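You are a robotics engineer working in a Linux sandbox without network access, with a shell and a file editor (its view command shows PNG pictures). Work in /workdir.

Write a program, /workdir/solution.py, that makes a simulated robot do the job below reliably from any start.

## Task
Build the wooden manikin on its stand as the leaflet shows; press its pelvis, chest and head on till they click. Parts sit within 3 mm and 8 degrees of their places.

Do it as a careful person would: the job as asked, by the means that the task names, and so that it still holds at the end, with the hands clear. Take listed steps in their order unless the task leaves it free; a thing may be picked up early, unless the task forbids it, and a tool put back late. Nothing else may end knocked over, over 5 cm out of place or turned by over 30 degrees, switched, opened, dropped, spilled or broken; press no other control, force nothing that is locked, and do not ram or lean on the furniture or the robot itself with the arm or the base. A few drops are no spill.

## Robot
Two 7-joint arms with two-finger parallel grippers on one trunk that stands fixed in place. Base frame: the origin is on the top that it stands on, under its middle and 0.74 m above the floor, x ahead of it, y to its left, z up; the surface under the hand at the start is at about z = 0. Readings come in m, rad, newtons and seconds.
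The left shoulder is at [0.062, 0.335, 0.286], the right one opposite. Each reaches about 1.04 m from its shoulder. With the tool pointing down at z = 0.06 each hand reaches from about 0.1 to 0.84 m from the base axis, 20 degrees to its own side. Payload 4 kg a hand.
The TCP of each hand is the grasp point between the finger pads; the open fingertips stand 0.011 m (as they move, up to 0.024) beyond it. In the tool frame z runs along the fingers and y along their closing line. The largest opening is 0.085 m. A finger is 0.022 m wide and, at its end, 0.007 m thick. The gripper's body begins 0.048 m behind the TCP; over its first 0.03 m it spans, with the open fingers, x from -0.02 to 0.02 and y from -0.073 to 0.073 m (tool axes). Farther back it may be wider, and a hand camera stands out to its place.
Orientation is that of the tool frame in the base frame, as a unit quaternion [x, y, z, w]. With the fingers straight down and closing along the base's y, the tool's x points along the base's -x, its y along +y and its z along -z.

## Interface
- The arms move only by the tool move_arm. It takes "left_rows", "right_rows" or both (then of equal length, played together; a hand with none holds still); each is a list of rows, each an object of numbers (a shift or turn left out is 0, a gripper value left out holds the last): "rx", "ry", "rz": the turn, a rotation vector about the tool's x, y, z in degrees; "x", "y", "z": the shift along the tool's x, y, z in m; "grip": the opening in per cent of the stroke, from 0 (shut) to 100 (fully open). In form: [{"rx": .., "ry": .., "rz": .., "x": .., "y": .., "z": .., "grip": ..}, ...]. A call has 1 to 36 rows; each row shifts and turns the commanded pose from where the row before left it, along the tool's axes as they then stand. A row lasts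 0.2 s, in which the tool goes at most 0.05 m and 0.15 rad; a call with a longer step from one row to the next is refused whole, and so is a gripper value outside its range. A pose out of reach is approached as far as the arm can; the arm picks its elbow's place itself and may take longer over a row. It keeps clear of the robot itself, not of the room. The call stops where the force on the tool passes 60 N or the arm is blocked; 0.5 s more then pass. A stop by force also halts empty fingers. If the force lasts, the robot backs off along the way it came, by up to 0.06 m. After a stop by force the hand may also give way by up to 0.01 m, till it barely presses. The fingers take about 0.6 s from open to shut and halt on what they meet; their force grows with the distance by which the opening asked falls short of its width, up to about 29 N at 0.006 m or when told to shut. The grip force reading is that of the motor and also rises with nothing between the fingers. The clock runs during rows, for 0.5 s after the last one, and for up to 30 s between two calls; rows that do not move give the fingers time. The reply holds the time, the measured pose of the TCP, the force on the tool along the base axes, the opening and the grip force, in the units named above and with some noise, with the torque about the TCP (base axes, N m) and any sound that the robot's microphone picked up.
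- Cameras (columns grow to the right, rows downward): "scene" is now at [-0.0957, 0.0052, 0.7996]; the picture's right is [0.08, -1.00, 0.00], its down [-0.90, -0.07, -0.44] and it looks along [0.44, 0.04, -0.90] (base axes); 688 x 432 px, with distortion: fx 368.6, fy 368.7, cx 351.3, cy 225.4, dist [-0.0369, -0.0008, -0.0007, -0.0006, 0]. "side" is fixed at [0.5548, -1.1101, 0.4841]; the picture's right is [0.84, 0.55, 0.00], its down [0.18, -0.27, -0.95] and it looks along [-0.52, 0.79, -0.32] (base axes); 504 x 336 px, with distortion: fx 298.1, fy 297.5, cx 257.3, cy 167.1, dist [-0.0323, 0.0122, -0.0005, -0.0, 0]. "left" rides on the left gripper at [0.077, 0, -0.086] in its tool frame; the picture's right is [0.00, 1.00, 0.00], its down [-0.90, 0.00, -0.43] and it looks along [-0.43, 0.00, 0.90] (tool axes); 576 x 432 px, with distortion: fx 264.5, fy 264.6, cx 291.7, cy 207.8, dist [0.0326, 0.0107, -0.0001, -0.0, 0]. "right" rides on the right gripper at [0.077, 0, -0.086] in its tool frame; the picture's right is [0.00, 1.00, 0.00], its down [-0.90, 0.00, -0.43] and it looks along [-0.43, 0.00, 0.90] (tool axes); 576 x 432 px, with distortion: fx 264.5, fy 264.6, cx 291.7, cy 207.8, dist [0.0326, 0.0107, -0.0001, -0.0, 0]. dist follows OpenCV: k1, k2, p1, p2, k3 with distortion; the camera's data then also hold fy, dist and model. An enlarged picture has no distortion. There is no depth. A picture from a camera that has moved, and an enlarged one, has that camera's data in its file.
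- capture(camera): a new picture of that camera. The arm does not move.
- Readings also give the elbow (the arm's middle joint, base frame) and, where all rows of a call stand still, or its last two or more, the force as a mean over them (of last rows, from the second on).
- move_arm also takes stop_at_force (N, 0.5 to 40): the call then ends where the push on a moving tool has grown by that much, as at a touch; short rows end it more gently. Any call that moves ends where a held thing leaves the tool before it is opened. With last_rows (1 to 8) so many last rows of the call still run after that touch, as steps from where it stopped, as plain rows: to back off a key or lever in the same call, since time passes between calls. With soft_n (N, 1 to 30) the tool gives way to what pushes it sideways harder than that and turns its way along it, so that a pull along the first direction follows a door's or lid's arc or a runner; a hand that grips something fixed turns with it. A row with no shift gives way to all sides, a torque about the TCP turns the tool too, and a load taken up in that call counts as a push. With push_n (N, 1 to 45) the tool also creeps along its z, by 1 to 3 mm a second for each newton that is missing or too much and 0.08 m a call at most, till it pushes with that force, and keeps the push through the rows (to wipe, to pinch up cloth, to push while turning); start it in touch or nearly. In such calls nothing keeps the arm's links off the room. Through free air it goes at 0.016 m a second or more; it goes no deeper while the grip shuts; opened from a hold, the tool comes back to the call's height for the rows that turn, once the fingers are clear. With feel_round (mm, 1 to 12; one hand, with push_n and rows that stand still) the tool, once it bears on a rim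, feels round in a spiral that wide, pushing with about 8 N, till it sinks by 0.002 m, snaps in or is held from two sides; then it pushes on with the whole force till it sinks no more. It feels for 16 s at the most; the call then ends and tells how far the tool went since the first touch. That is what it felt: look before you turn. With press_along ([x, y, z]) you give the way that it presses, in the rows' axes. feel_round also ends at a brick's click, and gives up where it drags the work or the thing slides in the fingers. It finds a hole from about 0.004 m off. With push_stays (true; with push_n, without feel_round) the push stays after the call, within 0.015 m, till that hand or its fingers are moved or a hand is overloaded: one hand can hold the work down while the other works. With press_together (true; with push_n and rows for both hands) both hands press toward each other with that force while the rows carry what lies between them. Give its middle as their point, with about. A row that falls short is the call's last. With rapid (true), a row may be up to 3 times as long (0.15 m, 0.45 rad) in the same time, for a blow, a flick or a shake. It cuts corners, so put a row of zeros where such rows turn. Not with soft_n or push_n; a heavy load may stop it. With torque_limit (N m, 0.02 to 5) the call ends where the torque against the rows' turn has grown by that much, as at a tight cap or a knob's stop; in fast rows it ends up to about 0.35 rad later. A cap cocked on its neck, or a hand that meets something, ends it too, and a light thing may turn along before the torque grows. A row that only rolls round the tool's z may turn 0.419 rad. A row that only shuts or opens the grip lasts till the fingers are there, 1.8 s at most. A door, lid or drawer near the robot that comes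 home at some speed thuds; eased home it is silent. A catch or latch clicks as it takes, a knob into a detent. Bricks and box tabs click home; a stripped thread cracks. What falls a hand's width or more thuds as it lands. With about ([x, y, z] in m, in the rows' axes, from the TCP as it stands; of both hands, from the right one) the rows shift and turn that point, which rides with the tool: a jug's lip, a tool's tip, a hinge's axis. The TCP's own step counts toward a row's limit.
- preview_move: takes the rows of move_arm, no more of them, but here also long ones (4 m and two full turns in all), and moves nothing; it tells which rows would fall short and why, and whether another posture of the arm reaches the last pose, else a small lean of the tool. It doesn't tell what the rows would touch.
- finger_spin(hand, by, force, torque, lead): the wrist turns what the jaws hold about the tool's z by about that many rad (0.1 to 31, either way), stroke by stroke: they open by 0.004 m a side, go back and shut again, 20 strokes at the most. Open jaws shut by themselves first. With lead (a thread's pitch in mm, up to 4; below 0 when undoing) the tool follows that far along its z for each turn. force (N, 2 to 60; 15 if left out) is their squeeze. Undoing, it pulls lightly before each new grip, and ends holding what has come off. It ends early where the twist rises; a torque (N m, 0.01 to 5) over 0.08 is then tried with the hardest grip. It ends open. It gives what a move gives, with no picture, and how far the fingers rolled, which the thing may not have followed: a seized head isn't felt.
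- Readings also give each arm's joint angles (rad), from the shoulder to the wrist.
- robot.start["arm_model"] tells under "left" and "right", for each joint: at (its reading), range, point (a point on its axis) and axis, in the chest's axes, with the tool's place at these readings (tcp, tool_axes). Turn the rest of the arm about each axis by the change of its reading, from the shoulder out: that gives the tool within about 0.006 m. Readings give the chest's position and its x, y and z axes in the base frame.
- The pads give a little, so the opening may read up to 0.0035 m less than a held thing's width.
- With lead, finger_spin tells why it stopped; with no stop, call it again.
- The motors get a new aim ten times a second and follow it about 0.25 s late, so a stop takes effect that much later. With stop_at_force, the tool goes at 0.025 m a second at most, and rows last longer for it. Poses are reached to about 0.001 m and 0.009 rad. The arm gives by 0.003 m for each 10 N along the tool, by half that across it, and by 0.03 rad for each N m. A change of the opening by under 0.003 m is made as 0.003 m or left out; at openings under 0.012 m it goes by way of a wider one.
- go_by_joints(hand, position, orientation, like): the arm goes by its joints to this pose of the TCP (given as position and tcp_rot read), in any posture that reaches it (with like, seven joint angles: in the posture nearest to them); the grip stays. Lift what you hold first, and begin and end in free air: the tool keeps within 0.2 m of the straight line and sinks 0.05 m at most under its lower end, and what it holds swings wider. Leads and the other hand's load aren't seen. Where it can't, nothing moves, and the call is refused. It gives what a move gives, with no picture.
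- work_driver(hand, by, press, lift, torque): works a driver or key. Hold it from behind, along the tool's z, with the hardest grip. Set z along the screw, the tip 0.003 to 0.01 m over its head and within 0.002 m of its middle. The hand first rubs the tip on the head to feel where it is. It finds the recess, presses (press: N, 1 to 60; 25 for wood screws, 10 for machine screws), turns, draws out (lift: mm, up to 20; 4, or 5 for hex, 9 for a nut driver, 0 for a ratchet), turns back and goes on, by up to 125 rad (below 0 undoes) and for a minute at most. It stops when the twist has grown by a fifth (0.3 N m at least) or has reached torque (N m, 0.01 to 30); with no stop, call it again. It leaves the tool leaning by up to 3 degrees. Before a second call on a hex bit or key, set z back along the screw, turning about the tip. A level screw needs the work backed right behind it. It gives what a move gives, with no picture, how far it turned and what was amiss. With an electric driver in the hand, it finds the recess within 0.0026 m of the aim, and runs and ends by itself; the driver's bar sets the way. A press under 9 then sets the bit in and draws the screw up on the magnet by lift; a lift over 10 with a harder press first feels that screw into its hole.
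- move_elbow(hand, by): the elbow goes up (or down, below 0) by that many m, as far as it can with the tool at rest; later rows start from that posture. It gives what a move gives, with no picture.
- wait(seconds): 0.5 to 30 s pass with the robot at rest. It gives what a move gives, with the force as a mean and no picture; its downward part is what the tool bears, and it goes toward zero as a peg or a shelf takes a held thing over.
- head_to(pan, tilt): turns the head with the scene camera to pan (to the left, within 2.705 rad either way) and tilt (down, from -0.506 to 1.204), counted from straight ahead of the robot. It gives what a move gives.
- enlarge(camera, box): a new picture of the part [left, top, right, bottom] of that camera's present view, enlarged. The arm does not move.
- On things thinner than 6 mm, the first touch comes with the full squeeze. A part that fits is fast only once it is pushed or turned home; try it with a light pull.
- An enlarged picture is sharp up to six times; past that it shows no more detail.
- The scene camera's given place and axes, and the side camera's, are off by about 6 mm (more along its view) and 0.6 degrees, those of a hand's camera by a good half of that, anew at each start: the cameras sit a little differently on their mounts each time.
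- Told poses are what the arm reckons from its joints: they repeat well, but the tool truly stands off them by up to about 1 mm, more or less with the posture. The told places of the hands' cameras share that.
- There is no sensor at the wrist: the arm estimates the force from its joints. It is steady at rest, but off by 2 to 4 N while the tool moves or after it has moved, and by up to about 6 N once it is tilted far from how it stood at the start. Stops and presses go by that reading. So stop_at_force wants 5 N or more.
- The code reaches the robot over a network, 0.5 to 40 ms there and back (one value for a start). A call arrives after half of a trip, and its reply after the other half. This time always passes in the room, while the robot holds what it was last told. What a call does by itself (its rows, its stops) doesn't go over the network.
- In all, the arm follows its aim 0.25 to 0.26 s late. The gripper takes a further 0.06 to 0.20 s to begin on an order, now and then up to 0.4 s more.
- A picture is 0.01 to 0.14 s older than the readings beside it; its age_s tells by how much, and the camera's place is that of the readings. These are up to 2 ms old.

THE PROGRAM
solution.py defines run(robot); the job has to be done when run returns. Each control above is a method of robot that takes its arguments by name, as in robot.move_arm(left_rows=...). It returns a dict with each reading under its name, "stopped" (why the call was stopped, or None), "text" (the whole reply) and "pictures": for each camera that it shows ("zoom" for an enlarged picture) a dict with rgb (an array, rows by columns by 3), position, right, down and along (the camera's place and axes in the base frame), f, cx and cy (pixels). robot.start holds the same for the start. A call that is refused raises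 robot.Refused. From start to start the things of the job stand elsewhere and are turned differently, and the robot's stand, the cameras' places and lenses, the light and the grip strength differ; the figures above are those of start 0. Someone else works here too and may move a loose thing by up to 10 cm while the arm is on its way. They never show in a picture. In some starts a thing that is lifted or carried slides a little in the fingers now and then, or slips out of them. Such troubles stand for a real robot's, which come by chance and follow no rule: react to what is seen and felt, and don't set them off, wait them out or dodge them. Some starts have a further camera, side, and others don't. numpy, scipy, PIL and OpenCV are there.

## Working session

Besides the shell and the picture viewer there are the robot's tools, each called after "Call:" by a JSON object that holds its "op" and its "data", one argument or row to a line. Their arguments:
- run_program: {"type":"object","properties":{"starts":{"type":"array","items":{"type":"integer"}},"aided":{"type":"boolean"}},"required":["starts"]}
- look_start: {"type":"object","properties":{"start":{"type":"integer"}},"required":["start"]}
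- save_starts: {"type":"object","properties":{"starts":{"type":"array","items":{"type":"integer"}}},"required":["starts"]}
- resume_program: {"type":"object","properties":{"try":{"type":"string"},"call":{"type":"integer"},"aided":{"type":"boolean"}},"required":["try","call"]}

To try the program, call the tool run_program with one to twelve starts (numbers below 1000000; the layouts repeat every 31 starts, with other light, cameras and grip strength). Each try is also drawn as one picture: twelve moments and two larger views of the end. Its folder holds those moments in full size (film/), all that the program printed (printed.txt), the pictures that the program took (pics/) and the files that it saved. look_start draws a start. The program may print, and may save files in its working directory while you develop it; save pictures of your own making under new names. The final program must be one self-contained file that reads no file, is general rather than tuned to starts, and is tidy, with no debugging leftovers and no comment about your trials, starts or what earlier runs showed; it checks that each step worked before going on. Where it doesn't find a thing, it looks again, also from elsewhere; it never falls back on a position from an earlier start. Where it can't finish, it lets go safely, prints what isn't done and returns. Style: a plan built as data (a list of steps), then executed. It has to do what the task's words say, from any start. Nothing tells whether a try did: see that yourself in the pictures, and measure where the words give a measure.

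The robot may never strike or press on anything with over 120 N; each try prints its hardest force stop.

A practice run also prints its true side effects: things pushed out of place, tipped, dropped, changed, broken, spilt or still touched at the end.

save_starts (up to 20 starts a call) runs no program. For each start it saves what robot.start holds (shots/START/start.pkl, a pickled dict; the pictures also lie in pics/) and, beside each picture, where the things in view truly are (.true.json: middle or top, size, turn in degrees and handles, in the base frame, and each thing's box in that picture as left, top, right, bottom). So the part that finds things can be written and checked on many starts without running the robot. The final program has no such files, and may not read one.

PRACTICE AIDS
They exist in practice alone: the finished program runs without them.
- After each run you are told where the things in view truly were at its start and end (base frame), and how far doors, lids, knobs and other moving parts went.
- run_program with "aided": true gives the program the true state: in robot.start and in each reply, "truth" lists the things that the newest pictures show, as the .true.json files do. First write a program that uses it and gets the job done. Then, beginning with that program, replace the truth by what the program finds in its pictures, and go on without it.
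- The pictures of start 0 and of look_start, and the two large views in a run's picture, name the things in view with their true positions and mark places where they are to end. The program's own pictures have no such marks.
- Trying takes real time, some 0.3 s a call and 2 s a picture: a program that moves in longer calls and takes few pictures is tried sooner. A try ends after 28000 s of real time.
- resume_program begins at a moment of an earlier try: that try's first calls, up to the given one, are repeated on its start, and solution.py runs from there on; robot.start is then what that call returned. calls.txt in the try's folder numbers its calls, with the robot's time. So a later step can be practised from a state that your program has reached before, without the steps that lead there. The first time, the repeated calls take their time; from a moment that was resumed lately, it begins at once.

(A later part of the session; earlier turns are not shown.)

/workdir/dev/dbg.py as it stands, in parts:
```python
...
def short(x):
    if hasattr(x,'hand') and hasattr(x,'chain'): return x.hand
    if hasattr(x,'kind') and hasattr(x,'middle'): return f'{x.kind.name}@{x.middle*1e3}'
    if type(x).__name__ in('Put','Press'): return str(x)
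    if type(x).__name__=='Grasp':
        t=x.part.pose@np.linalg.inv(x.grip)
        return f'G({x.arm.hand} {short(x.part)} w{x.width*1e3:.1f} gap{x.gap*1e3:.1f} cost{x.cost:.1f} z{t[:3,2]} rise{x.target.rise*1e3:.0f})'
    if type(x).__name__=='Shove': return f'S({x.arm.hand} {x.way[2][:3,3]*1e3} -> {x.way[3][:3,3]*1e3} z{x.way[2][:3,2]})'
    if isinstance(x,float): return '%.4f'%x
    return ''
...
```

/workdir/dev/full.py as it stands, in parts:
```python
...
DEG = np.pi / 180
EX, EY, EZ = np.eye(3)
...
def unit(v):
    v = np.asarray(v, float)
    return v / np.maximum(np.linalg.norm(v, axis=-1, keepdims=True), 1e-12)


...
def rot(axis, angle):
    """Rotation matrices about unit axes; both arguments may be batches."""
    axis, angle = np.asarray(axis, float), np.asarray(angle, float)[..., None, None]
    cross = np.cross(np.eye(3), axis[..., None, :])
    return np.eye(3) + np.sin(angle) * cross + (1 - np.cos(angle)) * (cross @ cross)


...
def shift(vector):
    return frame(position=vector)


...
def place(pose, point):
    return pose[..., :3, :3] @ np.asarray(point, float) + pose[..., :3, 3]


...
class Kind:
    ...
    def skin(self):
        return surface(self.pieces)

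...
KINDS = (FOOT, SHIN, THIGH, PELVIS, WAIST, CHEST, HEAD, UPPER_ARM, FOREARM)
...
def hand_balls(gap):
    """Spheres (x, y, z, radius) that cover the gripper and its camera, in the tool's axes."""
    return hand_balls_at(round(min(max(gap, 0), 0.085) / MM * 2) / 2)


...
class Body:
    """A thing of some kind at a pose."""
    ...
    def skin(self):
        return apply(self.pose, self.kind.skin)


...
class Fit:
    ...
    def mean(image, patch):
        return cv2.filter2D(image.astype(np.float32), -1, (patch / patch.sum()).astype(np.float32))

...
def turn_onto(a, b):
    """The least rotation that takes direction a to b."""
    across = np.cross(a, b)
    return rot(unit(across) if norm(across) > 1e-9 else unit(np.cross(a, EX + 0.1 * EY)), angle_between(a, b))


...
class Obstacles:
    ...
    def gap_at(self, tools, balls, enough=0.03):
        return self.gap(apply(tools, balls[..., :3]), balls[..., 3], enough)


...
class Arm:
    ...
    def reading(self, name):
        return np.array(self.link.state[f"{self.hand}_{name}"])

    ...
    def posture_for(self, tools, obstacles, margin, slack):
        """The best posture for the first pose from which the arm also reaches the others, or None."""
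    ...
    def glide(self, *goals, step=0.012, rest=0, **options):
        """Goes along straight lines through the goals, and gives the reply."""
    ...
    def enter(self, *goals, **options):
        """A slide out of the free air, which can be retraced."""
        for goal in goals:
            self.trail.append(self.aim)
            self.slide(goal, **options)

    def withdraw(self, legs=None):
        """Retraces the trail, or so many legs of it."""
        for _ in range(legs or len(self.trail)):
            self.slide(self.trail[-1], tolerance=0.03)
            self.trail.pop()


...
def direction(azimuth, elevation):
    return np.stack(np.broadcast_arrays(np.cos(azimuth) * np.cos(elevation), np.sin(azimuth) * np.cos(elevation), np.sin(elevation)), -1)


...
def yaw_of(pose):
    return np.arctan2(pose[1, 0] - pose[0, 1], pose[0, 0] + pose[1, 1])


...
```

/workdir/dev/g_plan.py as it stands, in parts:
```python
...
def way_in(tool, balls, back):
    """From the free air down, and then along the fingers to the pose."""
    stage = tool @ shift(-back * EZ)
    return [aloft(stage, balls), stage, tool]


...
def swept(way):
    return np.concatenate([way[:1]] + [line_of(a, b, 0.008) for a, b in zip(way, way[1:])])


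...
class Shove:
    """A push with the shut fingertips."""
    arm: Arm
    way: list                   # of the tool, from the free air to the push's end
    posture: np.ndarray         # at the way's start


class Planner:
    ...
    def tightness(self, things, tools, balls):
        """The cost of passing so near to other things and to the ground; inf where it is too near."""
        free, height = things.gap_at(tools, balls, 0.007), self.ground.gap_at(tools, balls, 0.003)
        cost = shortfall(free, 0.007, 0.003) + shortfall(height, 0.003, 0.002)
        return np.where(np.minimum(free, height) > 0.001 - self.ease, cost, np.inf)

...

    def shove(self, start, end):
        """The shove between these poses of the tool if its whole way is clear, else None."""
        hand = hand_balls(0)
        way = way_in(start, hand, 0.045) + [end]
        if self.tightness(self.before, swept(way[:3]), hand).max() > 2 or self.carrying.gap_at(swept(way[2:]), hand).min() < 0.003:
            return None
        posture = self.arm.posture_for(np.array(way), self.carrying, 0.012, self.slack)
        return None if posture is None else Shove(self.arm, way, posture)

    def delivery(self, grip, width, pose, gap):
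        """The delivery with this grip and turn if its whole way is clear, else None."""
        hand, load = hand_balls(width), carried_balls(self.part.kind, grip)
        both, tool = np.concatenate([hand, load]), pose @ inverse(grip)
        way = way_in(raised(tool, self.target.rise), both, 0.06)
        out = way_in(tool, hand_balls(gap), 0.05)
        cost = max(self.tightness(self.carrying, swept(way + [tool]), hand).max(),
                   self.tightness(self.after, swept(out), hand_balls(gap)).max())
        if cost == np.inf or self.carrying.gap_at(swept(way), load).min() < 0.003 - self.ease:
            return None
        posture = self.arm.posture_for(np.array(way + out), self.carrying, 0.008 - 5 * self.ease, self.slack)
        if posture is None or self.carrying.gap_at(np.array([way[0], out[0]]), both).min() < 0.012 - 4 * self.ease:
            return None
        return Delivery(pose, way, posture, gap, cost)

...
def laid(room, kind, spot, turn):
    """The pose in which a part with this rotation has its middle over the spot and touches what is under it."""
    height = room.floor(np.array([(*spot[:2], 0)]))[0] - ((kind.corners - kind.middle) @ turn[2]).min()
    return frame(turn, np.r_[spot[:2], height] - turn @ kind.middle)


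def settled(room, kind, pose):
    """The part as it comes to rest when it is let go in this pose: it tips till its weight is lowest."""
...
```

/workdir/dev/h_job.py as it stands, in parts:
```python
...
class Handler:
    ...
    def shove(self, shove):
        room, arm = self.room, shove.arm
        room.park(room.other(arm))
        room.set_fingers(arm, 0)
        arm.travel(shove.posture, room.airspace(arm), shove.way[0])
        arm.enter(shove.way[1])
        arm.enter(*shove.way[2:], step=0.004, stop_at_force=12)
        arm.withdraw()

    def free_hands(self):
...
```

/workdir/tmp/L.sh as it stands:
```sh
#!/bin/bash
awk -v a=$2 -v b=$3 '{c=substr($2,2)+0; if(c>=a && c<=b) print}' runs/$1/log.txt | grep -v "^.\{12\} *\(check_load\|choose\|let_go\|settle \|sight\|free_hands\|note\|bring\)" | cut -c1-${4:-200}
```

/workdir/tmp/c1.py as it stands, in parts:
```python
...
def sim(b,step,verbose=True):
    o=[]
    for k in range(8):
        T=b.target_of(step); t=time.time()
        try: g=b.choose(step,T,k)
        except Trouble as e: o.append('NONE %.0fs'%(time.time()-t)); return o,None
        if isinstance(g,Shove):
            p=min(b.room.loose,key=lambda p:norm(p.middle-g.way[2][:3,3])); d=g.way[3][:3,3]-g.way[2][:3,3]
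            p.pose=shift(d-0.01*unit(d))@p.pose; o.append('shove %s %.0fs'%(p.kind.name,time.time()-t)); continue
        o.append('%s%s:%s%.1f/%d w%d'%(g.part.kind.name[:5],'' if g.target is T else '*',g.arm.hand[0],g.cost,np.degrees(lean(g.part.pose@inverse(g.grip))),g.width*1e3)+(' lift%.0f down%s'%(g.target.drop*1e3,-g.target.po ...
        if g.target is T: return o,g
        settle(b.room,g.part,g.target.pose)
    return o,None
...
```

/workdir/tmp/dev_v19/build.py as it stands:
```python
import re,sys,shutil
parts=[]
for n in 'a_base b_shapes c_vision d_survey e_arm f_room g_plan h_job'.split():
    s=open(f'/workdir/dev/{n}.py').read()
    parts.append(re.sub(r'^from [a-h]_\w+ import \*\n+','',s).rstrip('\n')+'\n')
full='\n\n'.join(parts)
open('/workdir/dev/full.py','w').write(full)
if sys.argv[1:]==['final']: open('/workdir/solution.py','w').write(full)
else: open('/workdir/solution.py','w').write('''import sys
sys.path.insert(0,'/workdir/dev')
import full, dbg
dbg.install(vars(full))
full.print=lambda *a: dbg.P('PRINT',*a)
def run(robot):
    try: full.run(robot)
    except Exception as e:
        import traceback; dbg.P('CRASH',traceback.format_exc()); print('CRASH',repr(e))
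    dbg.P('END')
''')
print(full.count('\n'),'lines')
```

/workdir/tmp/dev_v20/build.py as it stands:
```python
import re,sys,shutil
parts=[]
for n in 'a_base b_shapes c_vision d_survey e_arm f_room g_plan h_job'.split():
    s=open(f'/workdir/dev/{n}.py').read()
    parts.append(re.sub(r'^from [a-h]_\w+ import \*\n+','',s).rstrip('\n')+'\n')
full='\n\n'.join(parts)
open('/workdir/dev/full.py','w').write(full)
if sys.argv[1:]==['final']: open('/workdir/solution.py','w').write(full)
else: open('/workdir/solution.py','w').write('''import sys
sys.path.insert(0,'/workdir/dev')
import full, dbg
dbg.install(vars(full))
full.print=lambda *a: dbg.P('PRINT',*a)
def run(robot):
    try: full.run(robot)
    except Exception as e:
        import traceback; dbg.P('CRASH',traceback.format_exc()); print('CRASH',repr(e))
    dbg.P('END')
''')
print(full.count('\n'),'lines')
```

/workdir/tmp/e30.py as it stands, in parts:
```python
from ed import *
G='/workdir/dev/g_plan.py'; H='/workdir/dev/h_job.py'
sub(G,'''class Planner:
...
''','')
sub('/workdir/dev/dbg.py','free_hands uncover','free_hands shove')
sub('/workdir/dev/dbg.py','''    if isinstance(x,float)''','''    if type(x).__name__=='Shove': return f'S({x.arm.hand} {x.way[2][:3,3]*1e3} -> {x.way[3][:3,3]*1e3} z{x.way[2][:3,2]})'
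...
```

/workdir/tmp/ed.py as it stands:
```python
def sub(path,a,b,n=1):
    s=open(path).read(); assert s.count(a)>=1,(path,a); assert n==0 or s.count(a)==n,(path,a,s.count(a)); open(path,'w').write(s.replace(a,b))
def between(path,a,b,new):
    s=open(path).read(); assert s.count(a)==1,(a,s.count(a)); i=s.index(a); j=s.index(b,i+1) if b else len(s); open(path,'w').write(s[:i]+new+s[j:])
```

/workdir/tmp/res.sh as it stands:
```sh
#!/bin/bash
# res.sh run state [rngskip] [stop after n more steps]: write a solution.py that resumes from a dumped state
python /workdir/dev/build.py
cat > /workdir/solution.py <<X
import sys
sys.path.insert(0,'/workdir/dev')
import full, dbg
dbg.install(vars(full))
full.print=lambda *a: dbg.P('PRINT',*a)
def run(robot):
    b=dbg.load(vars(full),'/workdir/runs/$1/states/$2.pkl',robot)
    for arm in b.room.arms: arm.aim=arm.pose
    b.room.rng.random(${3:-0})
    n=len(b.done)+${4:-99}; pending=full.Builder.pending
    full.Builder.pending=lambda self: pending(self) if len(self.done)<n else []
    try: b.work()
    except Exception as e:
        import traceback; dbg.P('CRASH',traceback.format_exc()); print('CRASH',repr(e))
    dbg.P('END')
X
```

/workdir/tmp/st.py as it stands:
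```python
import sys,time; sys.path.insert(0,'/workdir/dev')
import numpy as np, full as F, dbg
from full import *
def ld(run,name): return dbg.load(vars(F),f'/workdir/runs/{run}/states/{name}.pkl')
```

```bash
cd /workdir; tmp/L.sh 035_start61 0 900 170 | grep -v "locate\|measure\|height_left\|stop_at_force': [68]" | head -70
```

```text
  357 c0    put put on the left foot
  368 c0     pick G(left foot@[381.31 129.86   6.37] w5.9 gap10.9 cost8.0 z[-0.07  0.   -1.  ] rise8)
  376 c8      fit1 pick foot d[0.1 0.1 0.8] r[-0.5 -0.2  0. ] 136-3/153,69-0/70 a0.96 
  380 c16      fit2 fit_load foot d[0. 0. 0.] r[0. 0. 0.] 0-0/4 a0.50 
  380 c16    set_down left 
  390 c23       fit3 fit_load foot d[-0.3  0.  -0.1] r[-0.  -1.2 -0.1] 9-0/9 a0.71 
  392 c25       > move_arm left {'stop_at_force': 5} None [] pos [421.8  83.9  42.7] F [-0.8 -0.5  2.8]
  394 c30     fit4 set_down foot d[-2.2 -0.2 -0.3] r[-1.1  1.1 -3.4] 9-61/100,11-57/104 a0.17 
  394 c30     fit5 set_down ALT1/2 foot d[-1.2  1.5 -2. ] r[  7.5 -24.7  -4.3] 16-50/88,6-41/80 a0.22 
  394 c30     !! Trouble the foot did not stay as it was set down
  394 c30   PRINT Trouble at 'put on the left foot': the foot did not stay as it was set down.
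  394 c30   recover
  394 c30    review
  394 c30    survey 
  430 c59    found 14 of 14 views 16 []
  430 c59   put put on the left foot
  431 c59    pick G(right foot@[421.91  93.36  14.59] w5.6 gap10.6 cost2.8 z[ 0.37  0.27 -0.89] rise14)
  444 c73     fit6 pick foot d[-0.3 -0.3  1. ] r[ 0.2  0.1 -0.6] 134-2/137,139-3/143 a0.96 
  448 c81      fit7 fit_load foot d[-0.4 -0.2 -0.5] r[-0.3 -1.3 -0.3] 82-3/89 a0.91 
  448 c81    seat right put on the left foot 
  448 c82        > REFUSED go_by_joints go_by_joints was refused: it found no way there; nothing moved {'hand': '', 'position': array([0.25, 0.31, 0.17]), 'orientation': 
  456 c87       fit8 fit_load foot d[-0.2 -0.1  0.1] r[-0.1  0.  -0.2] 83-2/88 a0.92 
  457 c88     thread right put on the left foot 
  473 c110     settled in 4 miss [-0.02 -0.07  0.87] rot [ 0.26 -0.15  0.24] exact [202.64 361.76  63.  ]
  479 c124   check_seat put on the left foot 
  479 c124  put put on the right foot
  512 c124   shove S(right [ 43.45 237.3   31.73] -> [108.71 206.47  31.73] z[-0.11  0.5  -0.86])
  525 c130      > move_arm right {'stop_at_force': 12} None [] pos [ 43.7 237.4  31.6] F [ 1.2 -0.2  1.1]
  527 c131      > move_arm right {'stop_at_force': 12} None [] pos [109.  205.5  31.4] F [1.7 0.9 1.3]
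  529 c134   survey 
  572 c168   found 13 of 13 views 16 []
  594 c168   pick G(left forearm@[229.32 177.78  51.43] w14.9 gap28.9 cost0.8 z[-0.31  0.31 -0.9 ] rise8)
  605 c176    fit15 pick forearm d[-0.1  0.   0.5] r[ 0.1  0.  -0.8] 181-0/181,193-0/194 a0.98 
  609 c184     fit16 fit_load forearm d[-0.7 -0.2  0.2] r[-0.1  0.9  0.9] 121-0/131 a0.95 
  609 c184   set_down left 
  615 c188      fit17 fit_load forearm d[-0.2  0.   0.1] r[0.1 0.3 0.1] 124-0/132 a0.96 
  616 c190      > move_arm left {'stop_at_force': 5} None [] pos [195.7 615.3  49.6] F [2.  0.3 1.6]
  618 c195    fit18 set_down forearm d[-0.3  0.   0.1] r[-0.3  0.2  1.3] 201-0/201,184-1/185 a0.98 
  624 c195   pick G(right upper arm@[244.72 217.5   20.88] w16.1 gap30.1 cost1.6 z[-0.07  0.02 -1.  ] rise8)
  633 c204    fit19 pick upper arm d[-0.5 -0.   1.8] r[ 1.   0.9 -0.3] 206-0/206,200-0/200 a0.99 
  636 c212     fit20 fit_load upper arm d[ 0.6 -0.2 -0.5] r[-0.1 -0.2 -0.1] 106-0/106 a0.95 
  637 c212   set_down right 
  638 c215      fit21 fit_load upper arm d[ 0.1  0.  -0.1] r[ 0.7  0.  -0. ] 98-0/98 a0.95 
  640 c217      > move_arm right {'stop_at_force': 5} None [] pos [271.7 168.2  43.2] F [ 1.6 -0.3  3.2]
  642 c222    fit22 set_down upper arm d[ 0.1 -0.3  0.8] r[ 1.1  0.9 -0.1] 197-3/200,202-3/205 a0.97 
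  646 c222    !! Trouble no hand can take the foot
  646 c222  PRINT Trouble at 'put on the right foot': no hand can take the foot.
  646 c222  recover
  646 c222   review
  651 c226   survey 
  681 c251   found 13 of 13 views 16 []
  681 c251  put put on the right foot
  701 c251   pick G(right foot@[ 99.38 231.2    4.68] w40.5 gap45.5 cost9.5 z[ 0.01  0.25 -0.97] rise8)
  715 c260    fit24 pick foot d[0.  0.2 0.8] r[-0.6  2.7  0.9] 111-17/157,101-10/154 a0.87 
  719 c269     fit25 fit_load foot d[ 0.1 -0.2 -1.1] r[ 0.9 -1.4 -0.4] 129-4/134 a0.93 
  719 c269   set_down right 
  724 c273      fit26 fit_load foot d[ 0.1 -0.  -0.3] r[-0.1 -0.1  0. ] 111-3/114 a0.93 
  726 c275      > move_arm right {'stop_at_force': 5} None [] pos [259.4 226.1  41.8] F [ 1.9 -0.3  0.7]
  728 c280    fit27 set_down foot d[ 0.  -1.1  2.2] r[11.3 -1.3 -2. ] 146-3/151,146-2/155 a0.96 
  732 c280   pick G(left foot@[263.65 230.17  22.64] w8.0 gap13.0 cost8.1 z[-0.48 -0.5  -0.72] rise8)
  741 c289    fit28 pick foot d[ 0.1 -0.7 -0.5] r[ 0.4  1.  -0. ] 122-1/136,80-0/107 a0.97 
  742 c293    !! Trouble the fingers did not close on the foot
  742 c293  PRINT Trouble at 'put on the right foot': the fingers did not close on the foot.
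  742 c293  recover
  743 c294   review
  744 c296   survey 
  775 c320   found 13 of 13 views 16 []
  775 c320  put put on the right foot
  871 c320   pick G(left forearm@[228.74 108.06  51.09] w14.7 gap19.7 cost14.9 z[-0.49 -0.14 -0.86] rise8)
  882 c327    fit30 pick forearm d[0.4 0.1 0.6] r[ 0.   0.1 -0.3] 192-0/192,213-1/214 a0.98 
```

```bash
cd /workdir; tmp/L.sh 035_start61 327 900 170 | grep -v "locate\|measure\|height_left\|stop_at_force" | head -70; python - <<'E'
import cv2,numpy as np
ims=[cv2.imread(f'/workdir/runs/035_start61/fits/{n}.jpg') for n in (2,3,5,28)]
w=max(i.shape[1] for i in ims)
a=np.hstack([ims[0],ims[1]]); out=np.vstack([cv2.copyMakeBorder(i,0,0,0,960-i.shape[1],0) for i in (a,ims[2],ims[3])]); cv2.imwrite('/tmp/m.jpg',out)
E
```

```text
  882 c327    fit30 pick forearm d[0.4 0.1 0.6] r[ 0.   0.1 -0.3] 192-0/192,213-1/214 a0.98 
  886 c335     fit31 fit_load forearm d[-0.3 -0.2 -0.3] r[-0.3 -0.   0.4] 55-0/82 a0.91 
  886 c335   set_down left 
  890 c339      fit32 fit_load forearm d[ 0.1  0.  -0.1] r[ 0.  -0.1  0.1] 61-1/70 a0.91 
  894 c346    fit33 set_down forearm d[ 0.3 -0.3  0.3] r[ 0.4  0.1 -0.2] 198-0/204,188-0/193 a0.98 
  997 c346   shove S(right [219.08 205.93  42.39] -> [285.14 237.99  42.39] z[-0.04 -0.01 -1.  ])
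 1014 c357   survey 
 1055 c384   found 13 of 13 views 16 []
 1142 c384   pick G(right foot@[302.54 252.68  20.95] w5.9 gap10.9 cost11.4 z[-0.1  -0.   -0.99] rise8)
 1156 c393    fit34 pick foot d[0.  0.4 0.6] r[-0.5 -0.7  0.2] 143-1/154,69-0/71 a0.97 
 1161 c401     fit35 fit_load foot d[-0.3 -0.1 -0.1] r[-0.2 -1.1 -0.3] 9-1/10 a0.68 
 1161 c401   set_down right 
 1164 c402  PRINT Trouble at 'put on the right foot': the right arm was stopped on its way: stopped (right hand): the held thing left the tool; the commanded pose is now 
 1164 c402  recover
 1164 c403   review
 1170 c408   survey 
 1210 c433   found 13 of 13 views 16 []
 1210 c433  put put on the right foot
 1215 c433   pick G(right foot@[227.05 146.92  31.62] w7.1 gap21.1 cost4.1 z[-0.36 -0.29 -0.89] rise8)
 1230 c449    fit37 pick foot d[0.4 0.8 1. ] r[ 2.3  1.5 -1.1] 76-2/84,77-0/80 a0.95 
 1234 c457     fit38 fit_load foot d[-0.6 -0.3  0.4] r[-2.1  1.9 -0.6] 66-1/68 a0.91 
 1234 c457   set_down right 
 1237 c461      fit39 fit_load foot d[ 0.3 -0.  -0.1] r[-0.5 -0.6 -0.3] 77-0/77 a0.93 
 1240 c468    fit40 set_down foot d[ 4.3  3.1 -0.3] r[-8.1  9.5 -1.9] 94-4/118,93-5/117 a0.93 
 1241 c468   pick G(left foot@[207.94 254.46  31.82] w7.7 gap12.7 cost3.4 z[-0.33 -0.04 -0.94] rise14)
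 1252 c486    fit41 pick foot d[ 3.9  0.6 -0.2] r[-2.6 12.8 -1.5] 130-1/131,133-1/134 a0.97 
 1254 c492  PRINT Trouble at 'put on the right foot': the left hand was stopped: stopped in row 1 (left hand): the held thing left the tool; the commanded pose is now the
 1254 c492  recover
 1255 c495   review
 1257 c497   survey 
 1284 c521   found 13 of 13 views 16 []
 1284 c521  put put on the right foot
 1284 c521   pick G(left foot@[210.83 253.56  29.13] w5.7 gap10.7 cost5.0 z[-0.43  0.1  -0.9 ] rise14)
 1290 c528    fit43 pick foot d[-0.2 -0.1  0.7] r[ 0.3 -0.  -0.2] 130-1/134,129-1/136 a0.97 
 1294 c536     fit44 fit_load foot d[-0.2 -0.1 -0.6] r[-0.2 -0.7 -0.2] 81-3/84 a0.91 
 1294 c536   seat left put on the right foot 
 1297 c540      fit45 fit_load foot d[-0.9  0.8  0.8] r[-3.5 -0.6 -6.5] 56-2/61 a0.89 
 1305 c547      fit46 fit_load foot d[-0.8  1.2  0.8] r[-3.3  0.6 -7.4] 56-2/60,56-7/63 a0.89 
 1305 c547     SLID foot [ 0.43 -1.5  -0.34] [-3.31  0.56 -7.38]
 1307 c551      fit47 fit_load foot d[-0.1 -0.2  0.1] r[-0.7 -0.6  0. ] 68-2/74 a0.90 
 1308 c552    thread left put on the right foot 
 1330 c578     settled in 5 miss [-0.14 -0.02  0.69] rot [ 0.21  0.08 -0.11] exact [207.89 416.03  64.02]
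 1339 c594   check_seat put on the right foot 
 1339 c594  PRINT The manikin is built.
 1339 c594  END
```

View /tmp/m.jpg

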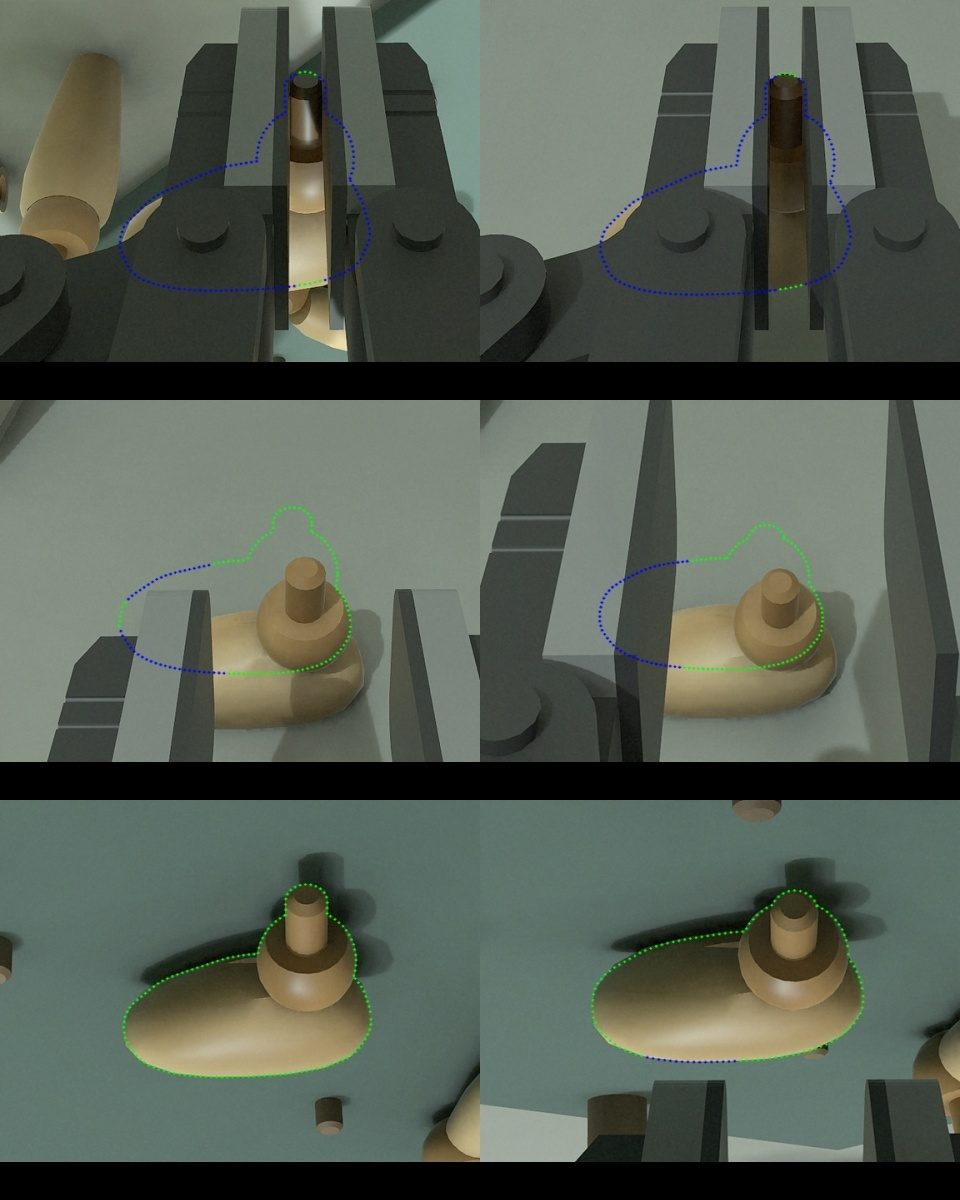

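```bash
cd /workdir/tmp; cat > e33.py <<'E'
from ed import *
G='/workdir/dev/g_plan.py'
between(G,'def settled(','def resting_places','''def settled(room, kind, pose):
    """The part as it comes to rest when it is let go in this pose: it rolls over its lowest corners till its weight is lowest."""
    turn, spot, corners = pose[:3, :3], place(pose, kind.middle), kind.corners - kind.skin.mean(0)
    for angle in np.geomspace(3 * DEG, DEG, 50):
        turns = np.concatenate([[turn], rot(direction(np.arange(0, 360, 15) * DEG, 0), angle) @ turn])
        before, turn = turn, turns[(turns[:, 2] @ corners.T).min(1).argmax()]
        spot = spot + (turn - before) @ (kind.middle - kind.corners[(corners @ (turn + before)[2]).argmin()])
    return Body(kind, laid(room, kind, spot, turn))


''')
E
python e33.py; python ../dev/build.py; cat > q5.py <<'E'
from st import *
np.set_printoptions(precision=2,suppress=True)
b=ld('035_start61','t30'); r=b.room; p=r.loose[-1]
print(dbg.short(p),-p.pose[2,:3],dbg.short(settled(r,p.kind,p.pose)),'seen 421.9 93.4')
for k in KINDS:
    for d in k.lays:
        pose=laid(r,k,(0.4,0.1),turn_onto(d,-EZ)); s=settled(r,k,pose); print(k.name,d,-s.pose[2,:3],(s.middle-place(pose,k.middle))*1e3)
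E
python q5.py; ./res.sh 030_start54 s452 0 1; cp -r ../dev dev_v21
```

```text
2490 lines
foot@[431.01  96.34  17.8 ] [-0.43  0.   -0.9 ] foot@[423.65  93.78  16.09] seen 421.9 93.4
foot [-0. -0. -1.] [-0. -0. -1.] [0. 0. 0.]
foot [-0.42  0.   -0.91] [-0.01  0.   -1.  ] [ 7.44  0.04 -2.02]
foot [ 0.42  0.   -0.91] [ 0.01  0.   -1.  ] [-7.44  0.04 -2.02]
shin [-0. -0. -1.] [-0. -0. -1.] [0. 0. 0.]
shin [ 0.    1.   -0.05] [-0.09  0.99 -0.08] [-0.87 -0.25 -0.09]
thigh [-0. -0. -1.] [-0. -0. -1.] [0. 0. 0.]
thigh [ 0.    1.   -0.05] [ 0.07  1.   -0.05] [ 0.8  -0.01 -0.03]
pelvis [-0. -0. -1.] [-0. -0. -1.] [0. 0. 0.]
pelvis [0.   0.99 0.16] [0.   0.99 0.15] [ 0.02 -0.06  0.05]
waist [-0. -0. -1.] [-0. -0. -1.] [0. 0. 0.]
waist [ 0.    0.54 -0.84] [ 0.   -0.01 -1.  ] [ 0.   -7.02 -5.13]
chest [-0. -0. -1.] [-0. -0. -1.] [0. 0. 0.]
chest [ 0.    0.99 -0.1 ] [-0.    0.99 -0.1 ] [0. 0. 0.]
head [-0. -0. -1.] [-0. -0. -1.] [0. 0. 0.]
head [ 0.    0.98 -0.17] [ 0.07  0.98 -0.16] [ 0.98  0.17 -0.1 ]
upper arm [-0.21  0.   -0.98] [-0.19  0.05 -0.98] [ 0.11  0.4  -0.41]
upper arm [-0.18  0.46 -0.87] [-0.19  0.11 -0.98] [ 0.04 -3.06 -2.15]
upper arm [-0.18 -0.46 -0.87] [-0.19 -0.11 -0.98] [ 0.04  3.06 -2.15]
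upper arm [-0.16  0.66 -0.73] [-0.14  0.49 -0.86] [ 0.32 -1.97 -1.97]
upper arm [-0.16 -0.66 -0.73] [-0.14 -0.48 -0.86] [ 0.32  1.98 -1.97]
forearm [-0. -0. -1.] [-0. -0. -1.] [0. 0. 0.]
forearm [ 0.  1. -0.] [0.02 1.   0.09] [ 0.15  0.57 -1.77]
2490 lines
```

Call:
{"op": "resume_program", "data": {
  "try": "030_start54",
  "call": 452
}}

```text
start 54: the program ran to its end; ended at 913 s after 104 calls; force stops 0; side effects: none; picture: runs/036_start54/film.png
truly, at the start (base frame, m): manikin foot middle [0.429, 0.452, 0.016], turned -178.0 degrees; manikin shin middle [0.427, 0.397, 0.036], turned 137.0 degrees; manikin thigh middle [0.271, 0.803, 0.051], turned 10.0 degrees; manikin foot middle [0.25, 0.4, 0.03], turned -51.0 degrees; manikin shin middle [0.346, 0.576, 0.036], turned -35.0 degrees; manikin thigh middle [0.444, 0.66, 0.036], turned 19.0 degrees; manikin waist middle [0.325, 0.871, 0.009], turned 116.0 degrees; manikin upper arm middle [0.404, 0.583, 0.008], turned -76.0 degrees; manikin forearm middle [0.294, 0.36, 0.052], turned -90.0 degrees; manikin upper arm middle [0.166, 0.231, 0.008], turned 120.0 degrees; manikin forearm middle [0.294, 0.29, 0.052], turned -90.0 degrees; manikin pelvis middle [0.246, 0.676, 0.027], turned -123.0 degrees; manikin chest middle [0.381, 0.295, 0.031], turned 158.0 degrees; manikin head middle [0.128, 0.782, 0.014], turned 105.0 degrees; window mount middle [0.37, -0.13, 0.053], turned -90.0 degrees; ball and cone sketch middle [0.41, -0.13, 0.053], turned -90.0 degrees
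truly, at the end (base frame, m): manikin foot middle [0.24, 0.558, 0.026], turned -91.0 degrees; manikin shin middle [0.25, 0.523, 0.067], turned 113.0 degrees; manikin thigh middle [0.25, 0.558, 0.128], turned -41.0 degrees; manikin foot middle [0.24, 0.524, 0.026], turned -89.0 degrees; manikin shin middle [0.25, 0.558, 0.067], turned 52.0 degrees; manikin thigh middle [0.25, 0.523, 0.128], turned 170.0 degrees; manikin waist middle [0.328, 0.898, 0.013], turned 178.0 degrees; manikin upper arm middle [0.404, 0.583, 0.008], turned -76.0 degrees; manikin forearm middle [0.294, 0.36, 0.052], turned -90.0 degrees; manikin upper arm middle [0.166, 0.231, 0.008], turned 120.0 degrees; manikin forearm middle [0.294, 0.29, 0.052], turned -90.0 degrees; manikin pelvis middle [0.227, 0.725, 0.027], turned -104.0 degrees; manikin chest middle [0.381, 0.295, 0.031], turned 158.0 degrees; manikin head middle [0.128, 0.782, 0.014], turned 105.0 degrees; manikin stand middle [0.25, 0.541, 0.086], turned -90.0 degrees; peg board middle [0.263, 0.791, 0.021], turned -92.0 degrees
```

```bash
cd /workdir; tmp/L.sh 036_start54 0 900 170 | grep -v "locate\|measure\|height_left" | head -40
```

```text
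  265 c0    put put on the pelvis
  266 c0     pick G(left pelvis@[245.53 676.12  26.43] w57.8 gap62.8 cost2.7 z[ 0.6  -0.45 -0.66] rise23)
  268 c4      !! Trouble the pelvis is no longer where it was
  268 c4    PRINT Trouble at 'put on the pelvis': the pelvis is no longer where it was.
  268 c4    recover
  268 c4     review
  273 c8     survey 
  399 c73    found 7 of 8 views 32 ['waist']
  399 c73    shove S(left [290.1  896.46  29.32] -> [288.03 845.78  29.32] z[-0.03  0.08 -1.  ])
  410 c78       > move_arm left {'stop_at_force': 12} None [] pos [290.3 896.9  28.6] F [ 0.   1.2 -0.5]
  412 c79       > move_arm left {'stop_at_force': 12} None [] pos [289.1 847.8  32.4] F [-0.7  4.2  2.4]
  412 c80       > move_arm left {'stop_at_force': 12} None [] pos [289.2 847.5  32.4] F [-0.5  5.3  5.4]
  412 c80     !! Trouble the left hand falls short of its goal
  412 c80   PRINT Trouble at 'put on the pelvis': the left hand falls short of its goal.
  412 c80   recover
  413 c82     !! Trouble the left hand was stopped: None
  413 c82   PRINT Trouble at 'put on the pelvis': the left hand was stopped: None.
  413 c82   recover
  414 c84     !! Trouble the left hand was stopped: None
  414 c84   PRINT Trouble at 'put on the pelvis': the left hand was stopped: None.
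  414 c84   recover
  415 c86     !! Trouble the left hand was stopped: None
  415 c86   PRINT Trouble at 'put on the pelvis': the left hand was stopped: None.
  415 c86   recover
  416 c88     !! Trouble the left hand was stopped: None
  416 c88   PRINT Trouble at 'put on the pelvis': the left hand was stopped: None.
  416 c88   recover
  417 c90     !! Trouble the left hand was stopped: None
  417 c90   PRINT Trouble at 'put on the pelvis': the left hand was stopped: None.
  417 c90   recover
  418 c92     !! Trouble the left hand was stopped: None
  418 c92   PRINT Trouble at 'put on the pelvis': the left hand was stopped: None.
  418 c92   recover
  419 c94     !! Trouble the left hand was stopped: None
  419 c94   PRINT Trouble at 'put on the pelvis': the left hand was stopped: None.
  419 c94   recover
  420 c96     !! Trouble the left hand was stopped: None
  420 c96   PRINT Trouble at 'put on the pelvis': the left hand was stopped: None.
  420 c96   recover
  421 c98     !! Trouble the left hand was stopped: None
```

```bash
cd /workdir/tmp; cat > q6.py <<'E'
from st import *
np.set_printoptions(precision=1,suppress=True)
import glob
for s in ['t80','t82','t84','t98']:
    b=ld('036_start54',s); a=b.room.arms[0]
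    print(s,a.pose[:3,3]*1e3,a.pose[:3,:3].round(2).tolist(),a.force,a.reading('torque'),a.gap,[t[:3,3]*1e3 for t in a.trail], b.room.link.state['text'][-300:] if s=='t82' else '')
print([(p[:3,3]*1e3,np.degrees(yaw_of(p)),h) for p,h in b.room.boards])
E
python q6.py; ls ../runs/036_start54/film ../runs/036_start54/pics | tail -22
```

```text
t80 [289.2 847.5  32.4] [[1.0, 0.01, -0.02], [0.01, -1.0, 0.08], [-0.02, -0.08, -1.0]] [-0.5  5.3  5.4] [ 0.  -0.2 -0.1] 0.0 [array([291.3, 892.9, 124.8]), array([291.3, 892.9,  74.2]), array([290.1, 896.5,  29.3])] 
t82 [291.  887.8  31.8] [[1.0, 0.01, -0.03], [0.01, -1.0, 0.05], [-0.03, -0.05, -1.0]] [ -1.1 -11.5  15.5] [-0.3 -0.1 -0. ] 0.0 [array([291.3, 892.9, 124.8]), array([291.3, 892.9,  74.2]), array([290.1, 896.5,  29.3])] 033, -0.058, 0.155, 1.607, 0.012, 1.396, 1.56]
right_elbow: [0.043, -0.3129, 0.7061]
left joints allow a turn about the tool's z of: [2.443, -4.887]
chest position: [-0.0002, -0.0001, 0.2858]
chest axes: [[1.0, 0.0, 0.0002], [0.0, 1.0, 0.0005], [-0.0002, -0.0005, 1.0]]
head pan, tilt: [1.005, 0.981]
t84 [291.1 897.4  32. ] [[1.0, 0.02, -0.02], [0.02, -1.0, 0.09], [-0.02, -0.09, -1.0]] [ -0.1 -10.1  18. ] [-0.5  0.1 -0.1] 0.0 [array([291.3, 892.9, 124.8]), array([291.3, 892.9,  74.2]), array([290.1, 896.5,  29.3])] 
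t98 [290.7 898.8  31.7] [[1.0, 0.02, -0.03], [0.02, -1.0, 0.08], [-0.03, -0.08, -1.0]] [ 7.3  2.9 34.1] [-0.3  0.2  0.2] 0.0 [array([291.3, 892.9, 124.8]), array([291.3, 892.9,  74.2]), array([290.1, 896.5,  29.3])] 
[(array([293. , 363.3,   0. ]), np.float64(90.0), array([0.1, 0.1, 0. ])), (array([258.7, 769.7,   0. ]), np.float64(87.66268920898438), array([0.1, 0.1, 0. ]))]
554_zoom.json
554_zoom.png
557_zoom.json
557_zoom.png
558_zoom.json
558_zoom.png
561_zoom.json
561_zoom.png
562_zoom.json
562_zoom.png
566_zoom.json
566_zoom.png
567_zoom.json
567_zoom.png
570_zoom.json
570_zoom.png
571_zoom.json
571_zoom.png
574_zoom.json
574_zoom.png
575_zoom.json
575_zoom.png
```

View /workdir/runs/036_start54/film.png

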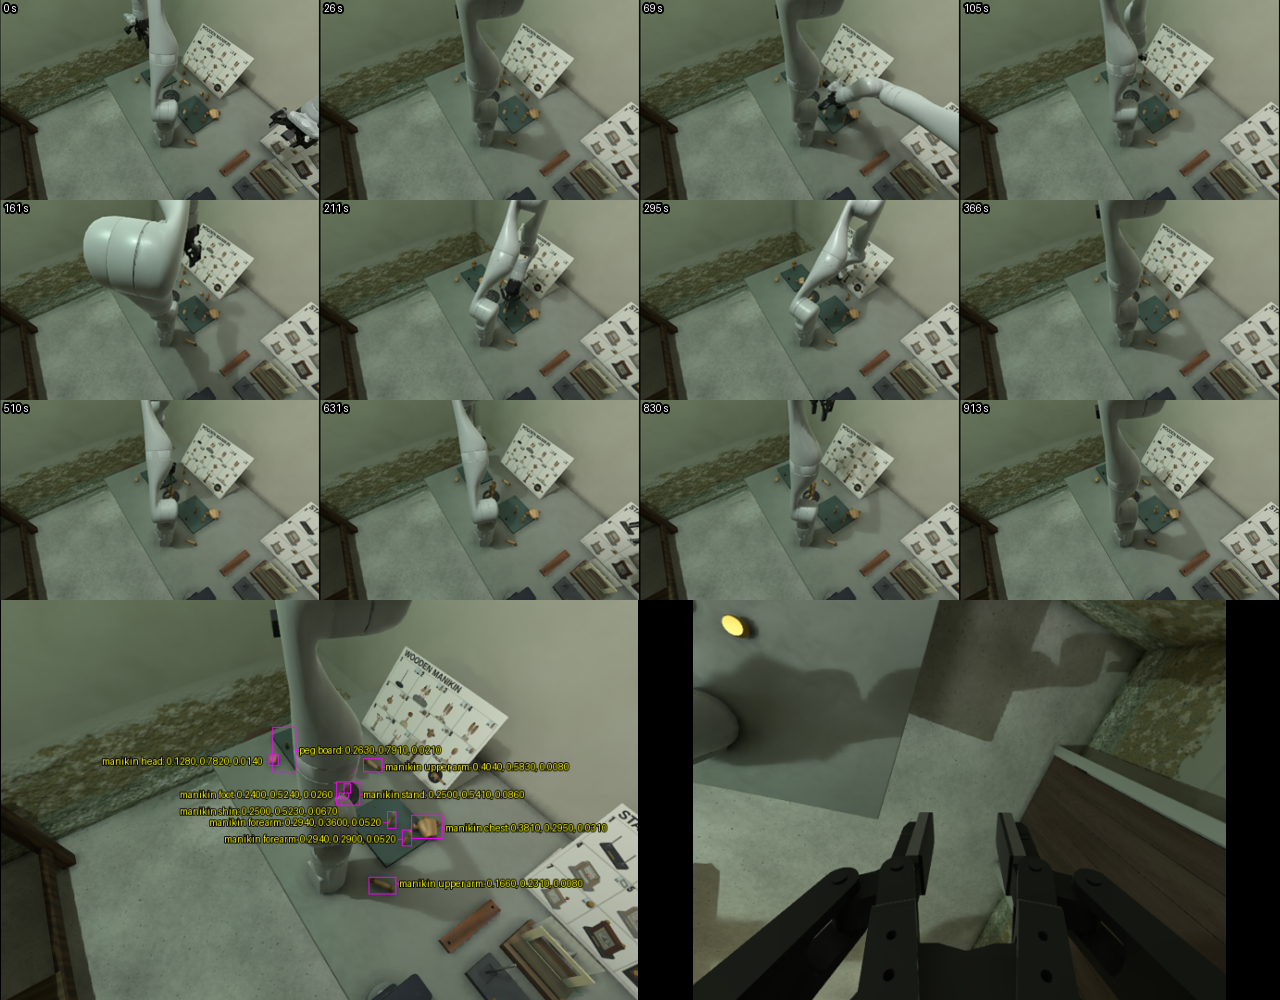

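```bash
cd /workdir/tmp; cat > e34.py <<'E'
from ed import *
G='/workdir/dev/g_plan.py'; H='/workdir/dev/h_job.py'
between(G,'''    def shove(self, start, end):''','''    def delivery(self, grip''','''    def shove(self, start, end):
        """The shove between these poses of the tool if its whole way is clear, else None."""
        hand = hand_balls(0)
        way, out = way_in(start, hand, 0.045), way_in(shift(0.012 * unit((start - end)[:3, 3])) @ end, hand, 0.045)[:2]
        if self.tightness(self.before, swept(way), hand).max() > 2 or self.carrying.gap_at(swept([*out, end, start]), hand).min() < 0.003:
            return None
        posture = self.arm.posture_for(np.array([*way, end, *out]), self.carrying, 0.012, self.slack)
        return None if posture is None else Shove(self.arm, way, posture, end, out)

''')
sub(G,'''    way: list                   # of the tool, from the free air to the push's end
    posture: np.ndarray         # at the way's start
''','''    way: list                   # of the tool, from the free air to where the push begins
    posture: np.ndarray         # at the way's start
    end: np.ndarray             # the tool's pose where the push ends,
    trail: list                 # and those that lead from there to the free air
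''')
sub(H,'''        arm.enter(*shove.way[2:], step=0.004, stop_at_force=12)
        arm.withdraw()
''','''        arm.enter(shove.way[2], stop_at_force=8)
        arm.glide(shove.end, step=0.004, stop_at_force=12)
        arm.trail = [shift((arm.aim - shove.end)[:3, 3]) @ pose for pose in shove.trail]
        arm.withdraw()
''')
sub('/workdir/dev/dbg.py','x.way[3][:3,3]','x.end[:3,3]')
sub('c1.py','g.way[3][:3,3]','g.end[:3,3]')
E
python e34.py; ./res.sh 030_start54 s452 0 1
```

```text
2494 lines
```

Call:
{"op": "resume_program", "data": {
  "try": "030_start54",
  "call": 452
}}

```text
start 54: the program ran to its end; ended at 1056 s after 182 calls; force stops 0; side effects: none; picture: runs/037_start54/film.png
truly, at the start (base frame, m): manikin foot middle [0.429, 0.452, 0.016], turned -178.0 degrees; manikin shin middle [0.427, 0.397, 0.036], turned 137.0 degrees; manikin thigh middle [0.271, 0.803, 0.051], turned 10.0 degrees; manikin foot middle [0.25, 0.4, 0.03], turned -51.0 degrees; manikin shin middle [0.346, 0.576, 0.036], turned -35.0 degrees; manikin thigh middle [0.444, 0.66, 0.036], turned 19.0 degrees; manikin waist middle [0.325, 0.871, 0.009], turned 116.0 degrees; manikin upper arm middle [0.404, 0.583, 0.008], turned -76.0 degrees; manikin forearm middle [0.294, 0.36, 0.052], turned -90.0 degrees; manikin upper arm middle [0.166, 0.231, 0.008], turned 120.0 degrees; manikin forearm middle [0.294, 0.29, 0.052], turned -90.0 degrees; manikin pelvis middle [0.246, 0.676, 0.027], turned -123.0 degrees; manikin chest middle [0.381, 0.295, 0.031], turned 158.0 degrees; manikin head middle [0.128, 0.782, 0.014], turned 105.0 degrees; window mount middle [0.37, -0.13, 0.053], turned -90.0 degrees; ball and cone sketch middle [0.41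, -0.13, 0.053], turned -90.0 degrees
truly, at the end (base frame, m): manikin foot middle [0.24, 0.558, 0.026], turned -91.0 degrees; manikin shin middle [0.25, 0.523, 0.067], turned 113.0 degrees; manikin thigh middle [0.25, 0.558, 0.128], turned -41.0 degrees; manikin foot middle [0.24, 0.524, 0.026], turned -89.0 degrees; manikin shin middle [0.25, 0.558, 0.067], turned 52.0 degrees; manikin thigh middle [0.25, 0.523, 0.128], turned 170.0 degrees; manikin waist middle [0.327, 0.859, 0.013], turned 173.0 degrees; manikin upper arm middle [0.404, 0.583, 0.008], turned -76.0 degrees; manikin forearm middle [0.294, 0.36, 0.052], turned -90.0 degrees; manikin upper arm middle [0.166, 0.231, 0.008], turned 120.0 degrees; manikin forearm middle [0.294, 0.29, 0.052], turned -90.0 degrees; manikin pelvis middle [0.25, 0.541, 0.189], turned -90.0 degrees; manikin chest middle [0.381, 0.295, 0.031], turned 158.0 degrees; manikin head middle [0.128, 0.782, 0.014], turned 105.0 degrees; manikin stand middle [0.25, 0.541, 0.086], turned -90.0 degrees; peg board middle [0.296, 0.363, 0.021], turned -90.0 degrees
```

```bash
cd /workdir; tmp/L.sh 037_start54 0 900 170 | grep -v "locate\|measure\|height_left" | head -40
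```

```text
    0 c0    put put on the pelvis
    1 c0     pick G(left pelvis@[245.53 676.12  26.43] w57.8 gap62.8 cost2.7 z[ 0.6  -0.45 -0.66] rise23)
    3 c4      !! Trouble the pelvis is no longer where it was
    3 c4    PRINT Trouble at 'put on the pelvis': the pelvis is no longer where it was.
    3 c4    recover
    3 c4     review
    8 c8     survey 
  140 c73    found 7 of 8 views 32 ['waist']
  140 c73    shove S(left [290.28 895.59  29.32] -> [287.81 846.14  29.32] z[-0.03  0.08 -1.  ])
  153 c78       > move_arm left {'stop_at_force': 8} None [] pos [290.2 896.   29.6] F [ 0.2  0.6 -0.8]
  155 c79       > move_arm left {'stop_at_force': 12} None [] pos [288.6 849.   32.3] F [0.1 6.2 2.2]
  156 c81    survey 
  193 c114   found 8 of 8 views 16 []
  193 c114  put put on the pelvis
  194 c114   pick G(left pelvis@[219.48 678.25  26.55] w57.8 gap62.8 cost2.4 z[ 0.89 -0.25 -0.37] rise23)
  203 c121    fit7 pick pelvis d[0.2 0.1 0.2] r[ 0.2 -0.3  0.1] 242-35/279,236-3/265 a0.92 
  204 c123      > move_arm left {'stop_at_force': 8} None [] pos [229.4 674.7  38.3] F [0.1 1.2 1.2]
  209 c130     fit8 fit_load pelvis d[ 0.4 -0.2 -0.2] r[ 0.5 -0.9  0.1] 201-18/224 a0.90 
  209 c130   seat left put on the pelvis 
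  215 c134      fit9 fit_load pelvis d[ 1.2 -0.1 -1.4] r[ 0.  -2.2 -0.1] 56-28/220 a0.65 
  215 c134      fit10 fit_load ALT33/43 pelvis d[ 1.2 -0.5 15.9] r[-0.2 32.5 -0.1] 77-17/247 a0.78 
  234 c147      fit11 fit_load pelvis d[-0.3 -0.2 -0.2] r[-0.1  1.4  0.3] 56-32/222,212-0/214 a0.88 
  235 c148    thread left put on the pelvis 
  250 c165     settled in 2 miss [ 0.14  0.1  -0.12] rot [-0.12  0.16  0.24] exact [259.68 539.42 193.86]
  251 c166       > move_arm left {'stop_at_force': 6} None [] pos [259.4 540.8 188.1] F [-0.6  0.5 -0.6]
  254 c170       > move_arm left {'stop_at_force': 6} None [] pos [259.3 540.9 177.6] F [-0.6  1.6  0.3]
  264 c182   check_seat put on the pelvis 
  264 c182  PRINT The manikin is built.
  264 c182  END
```

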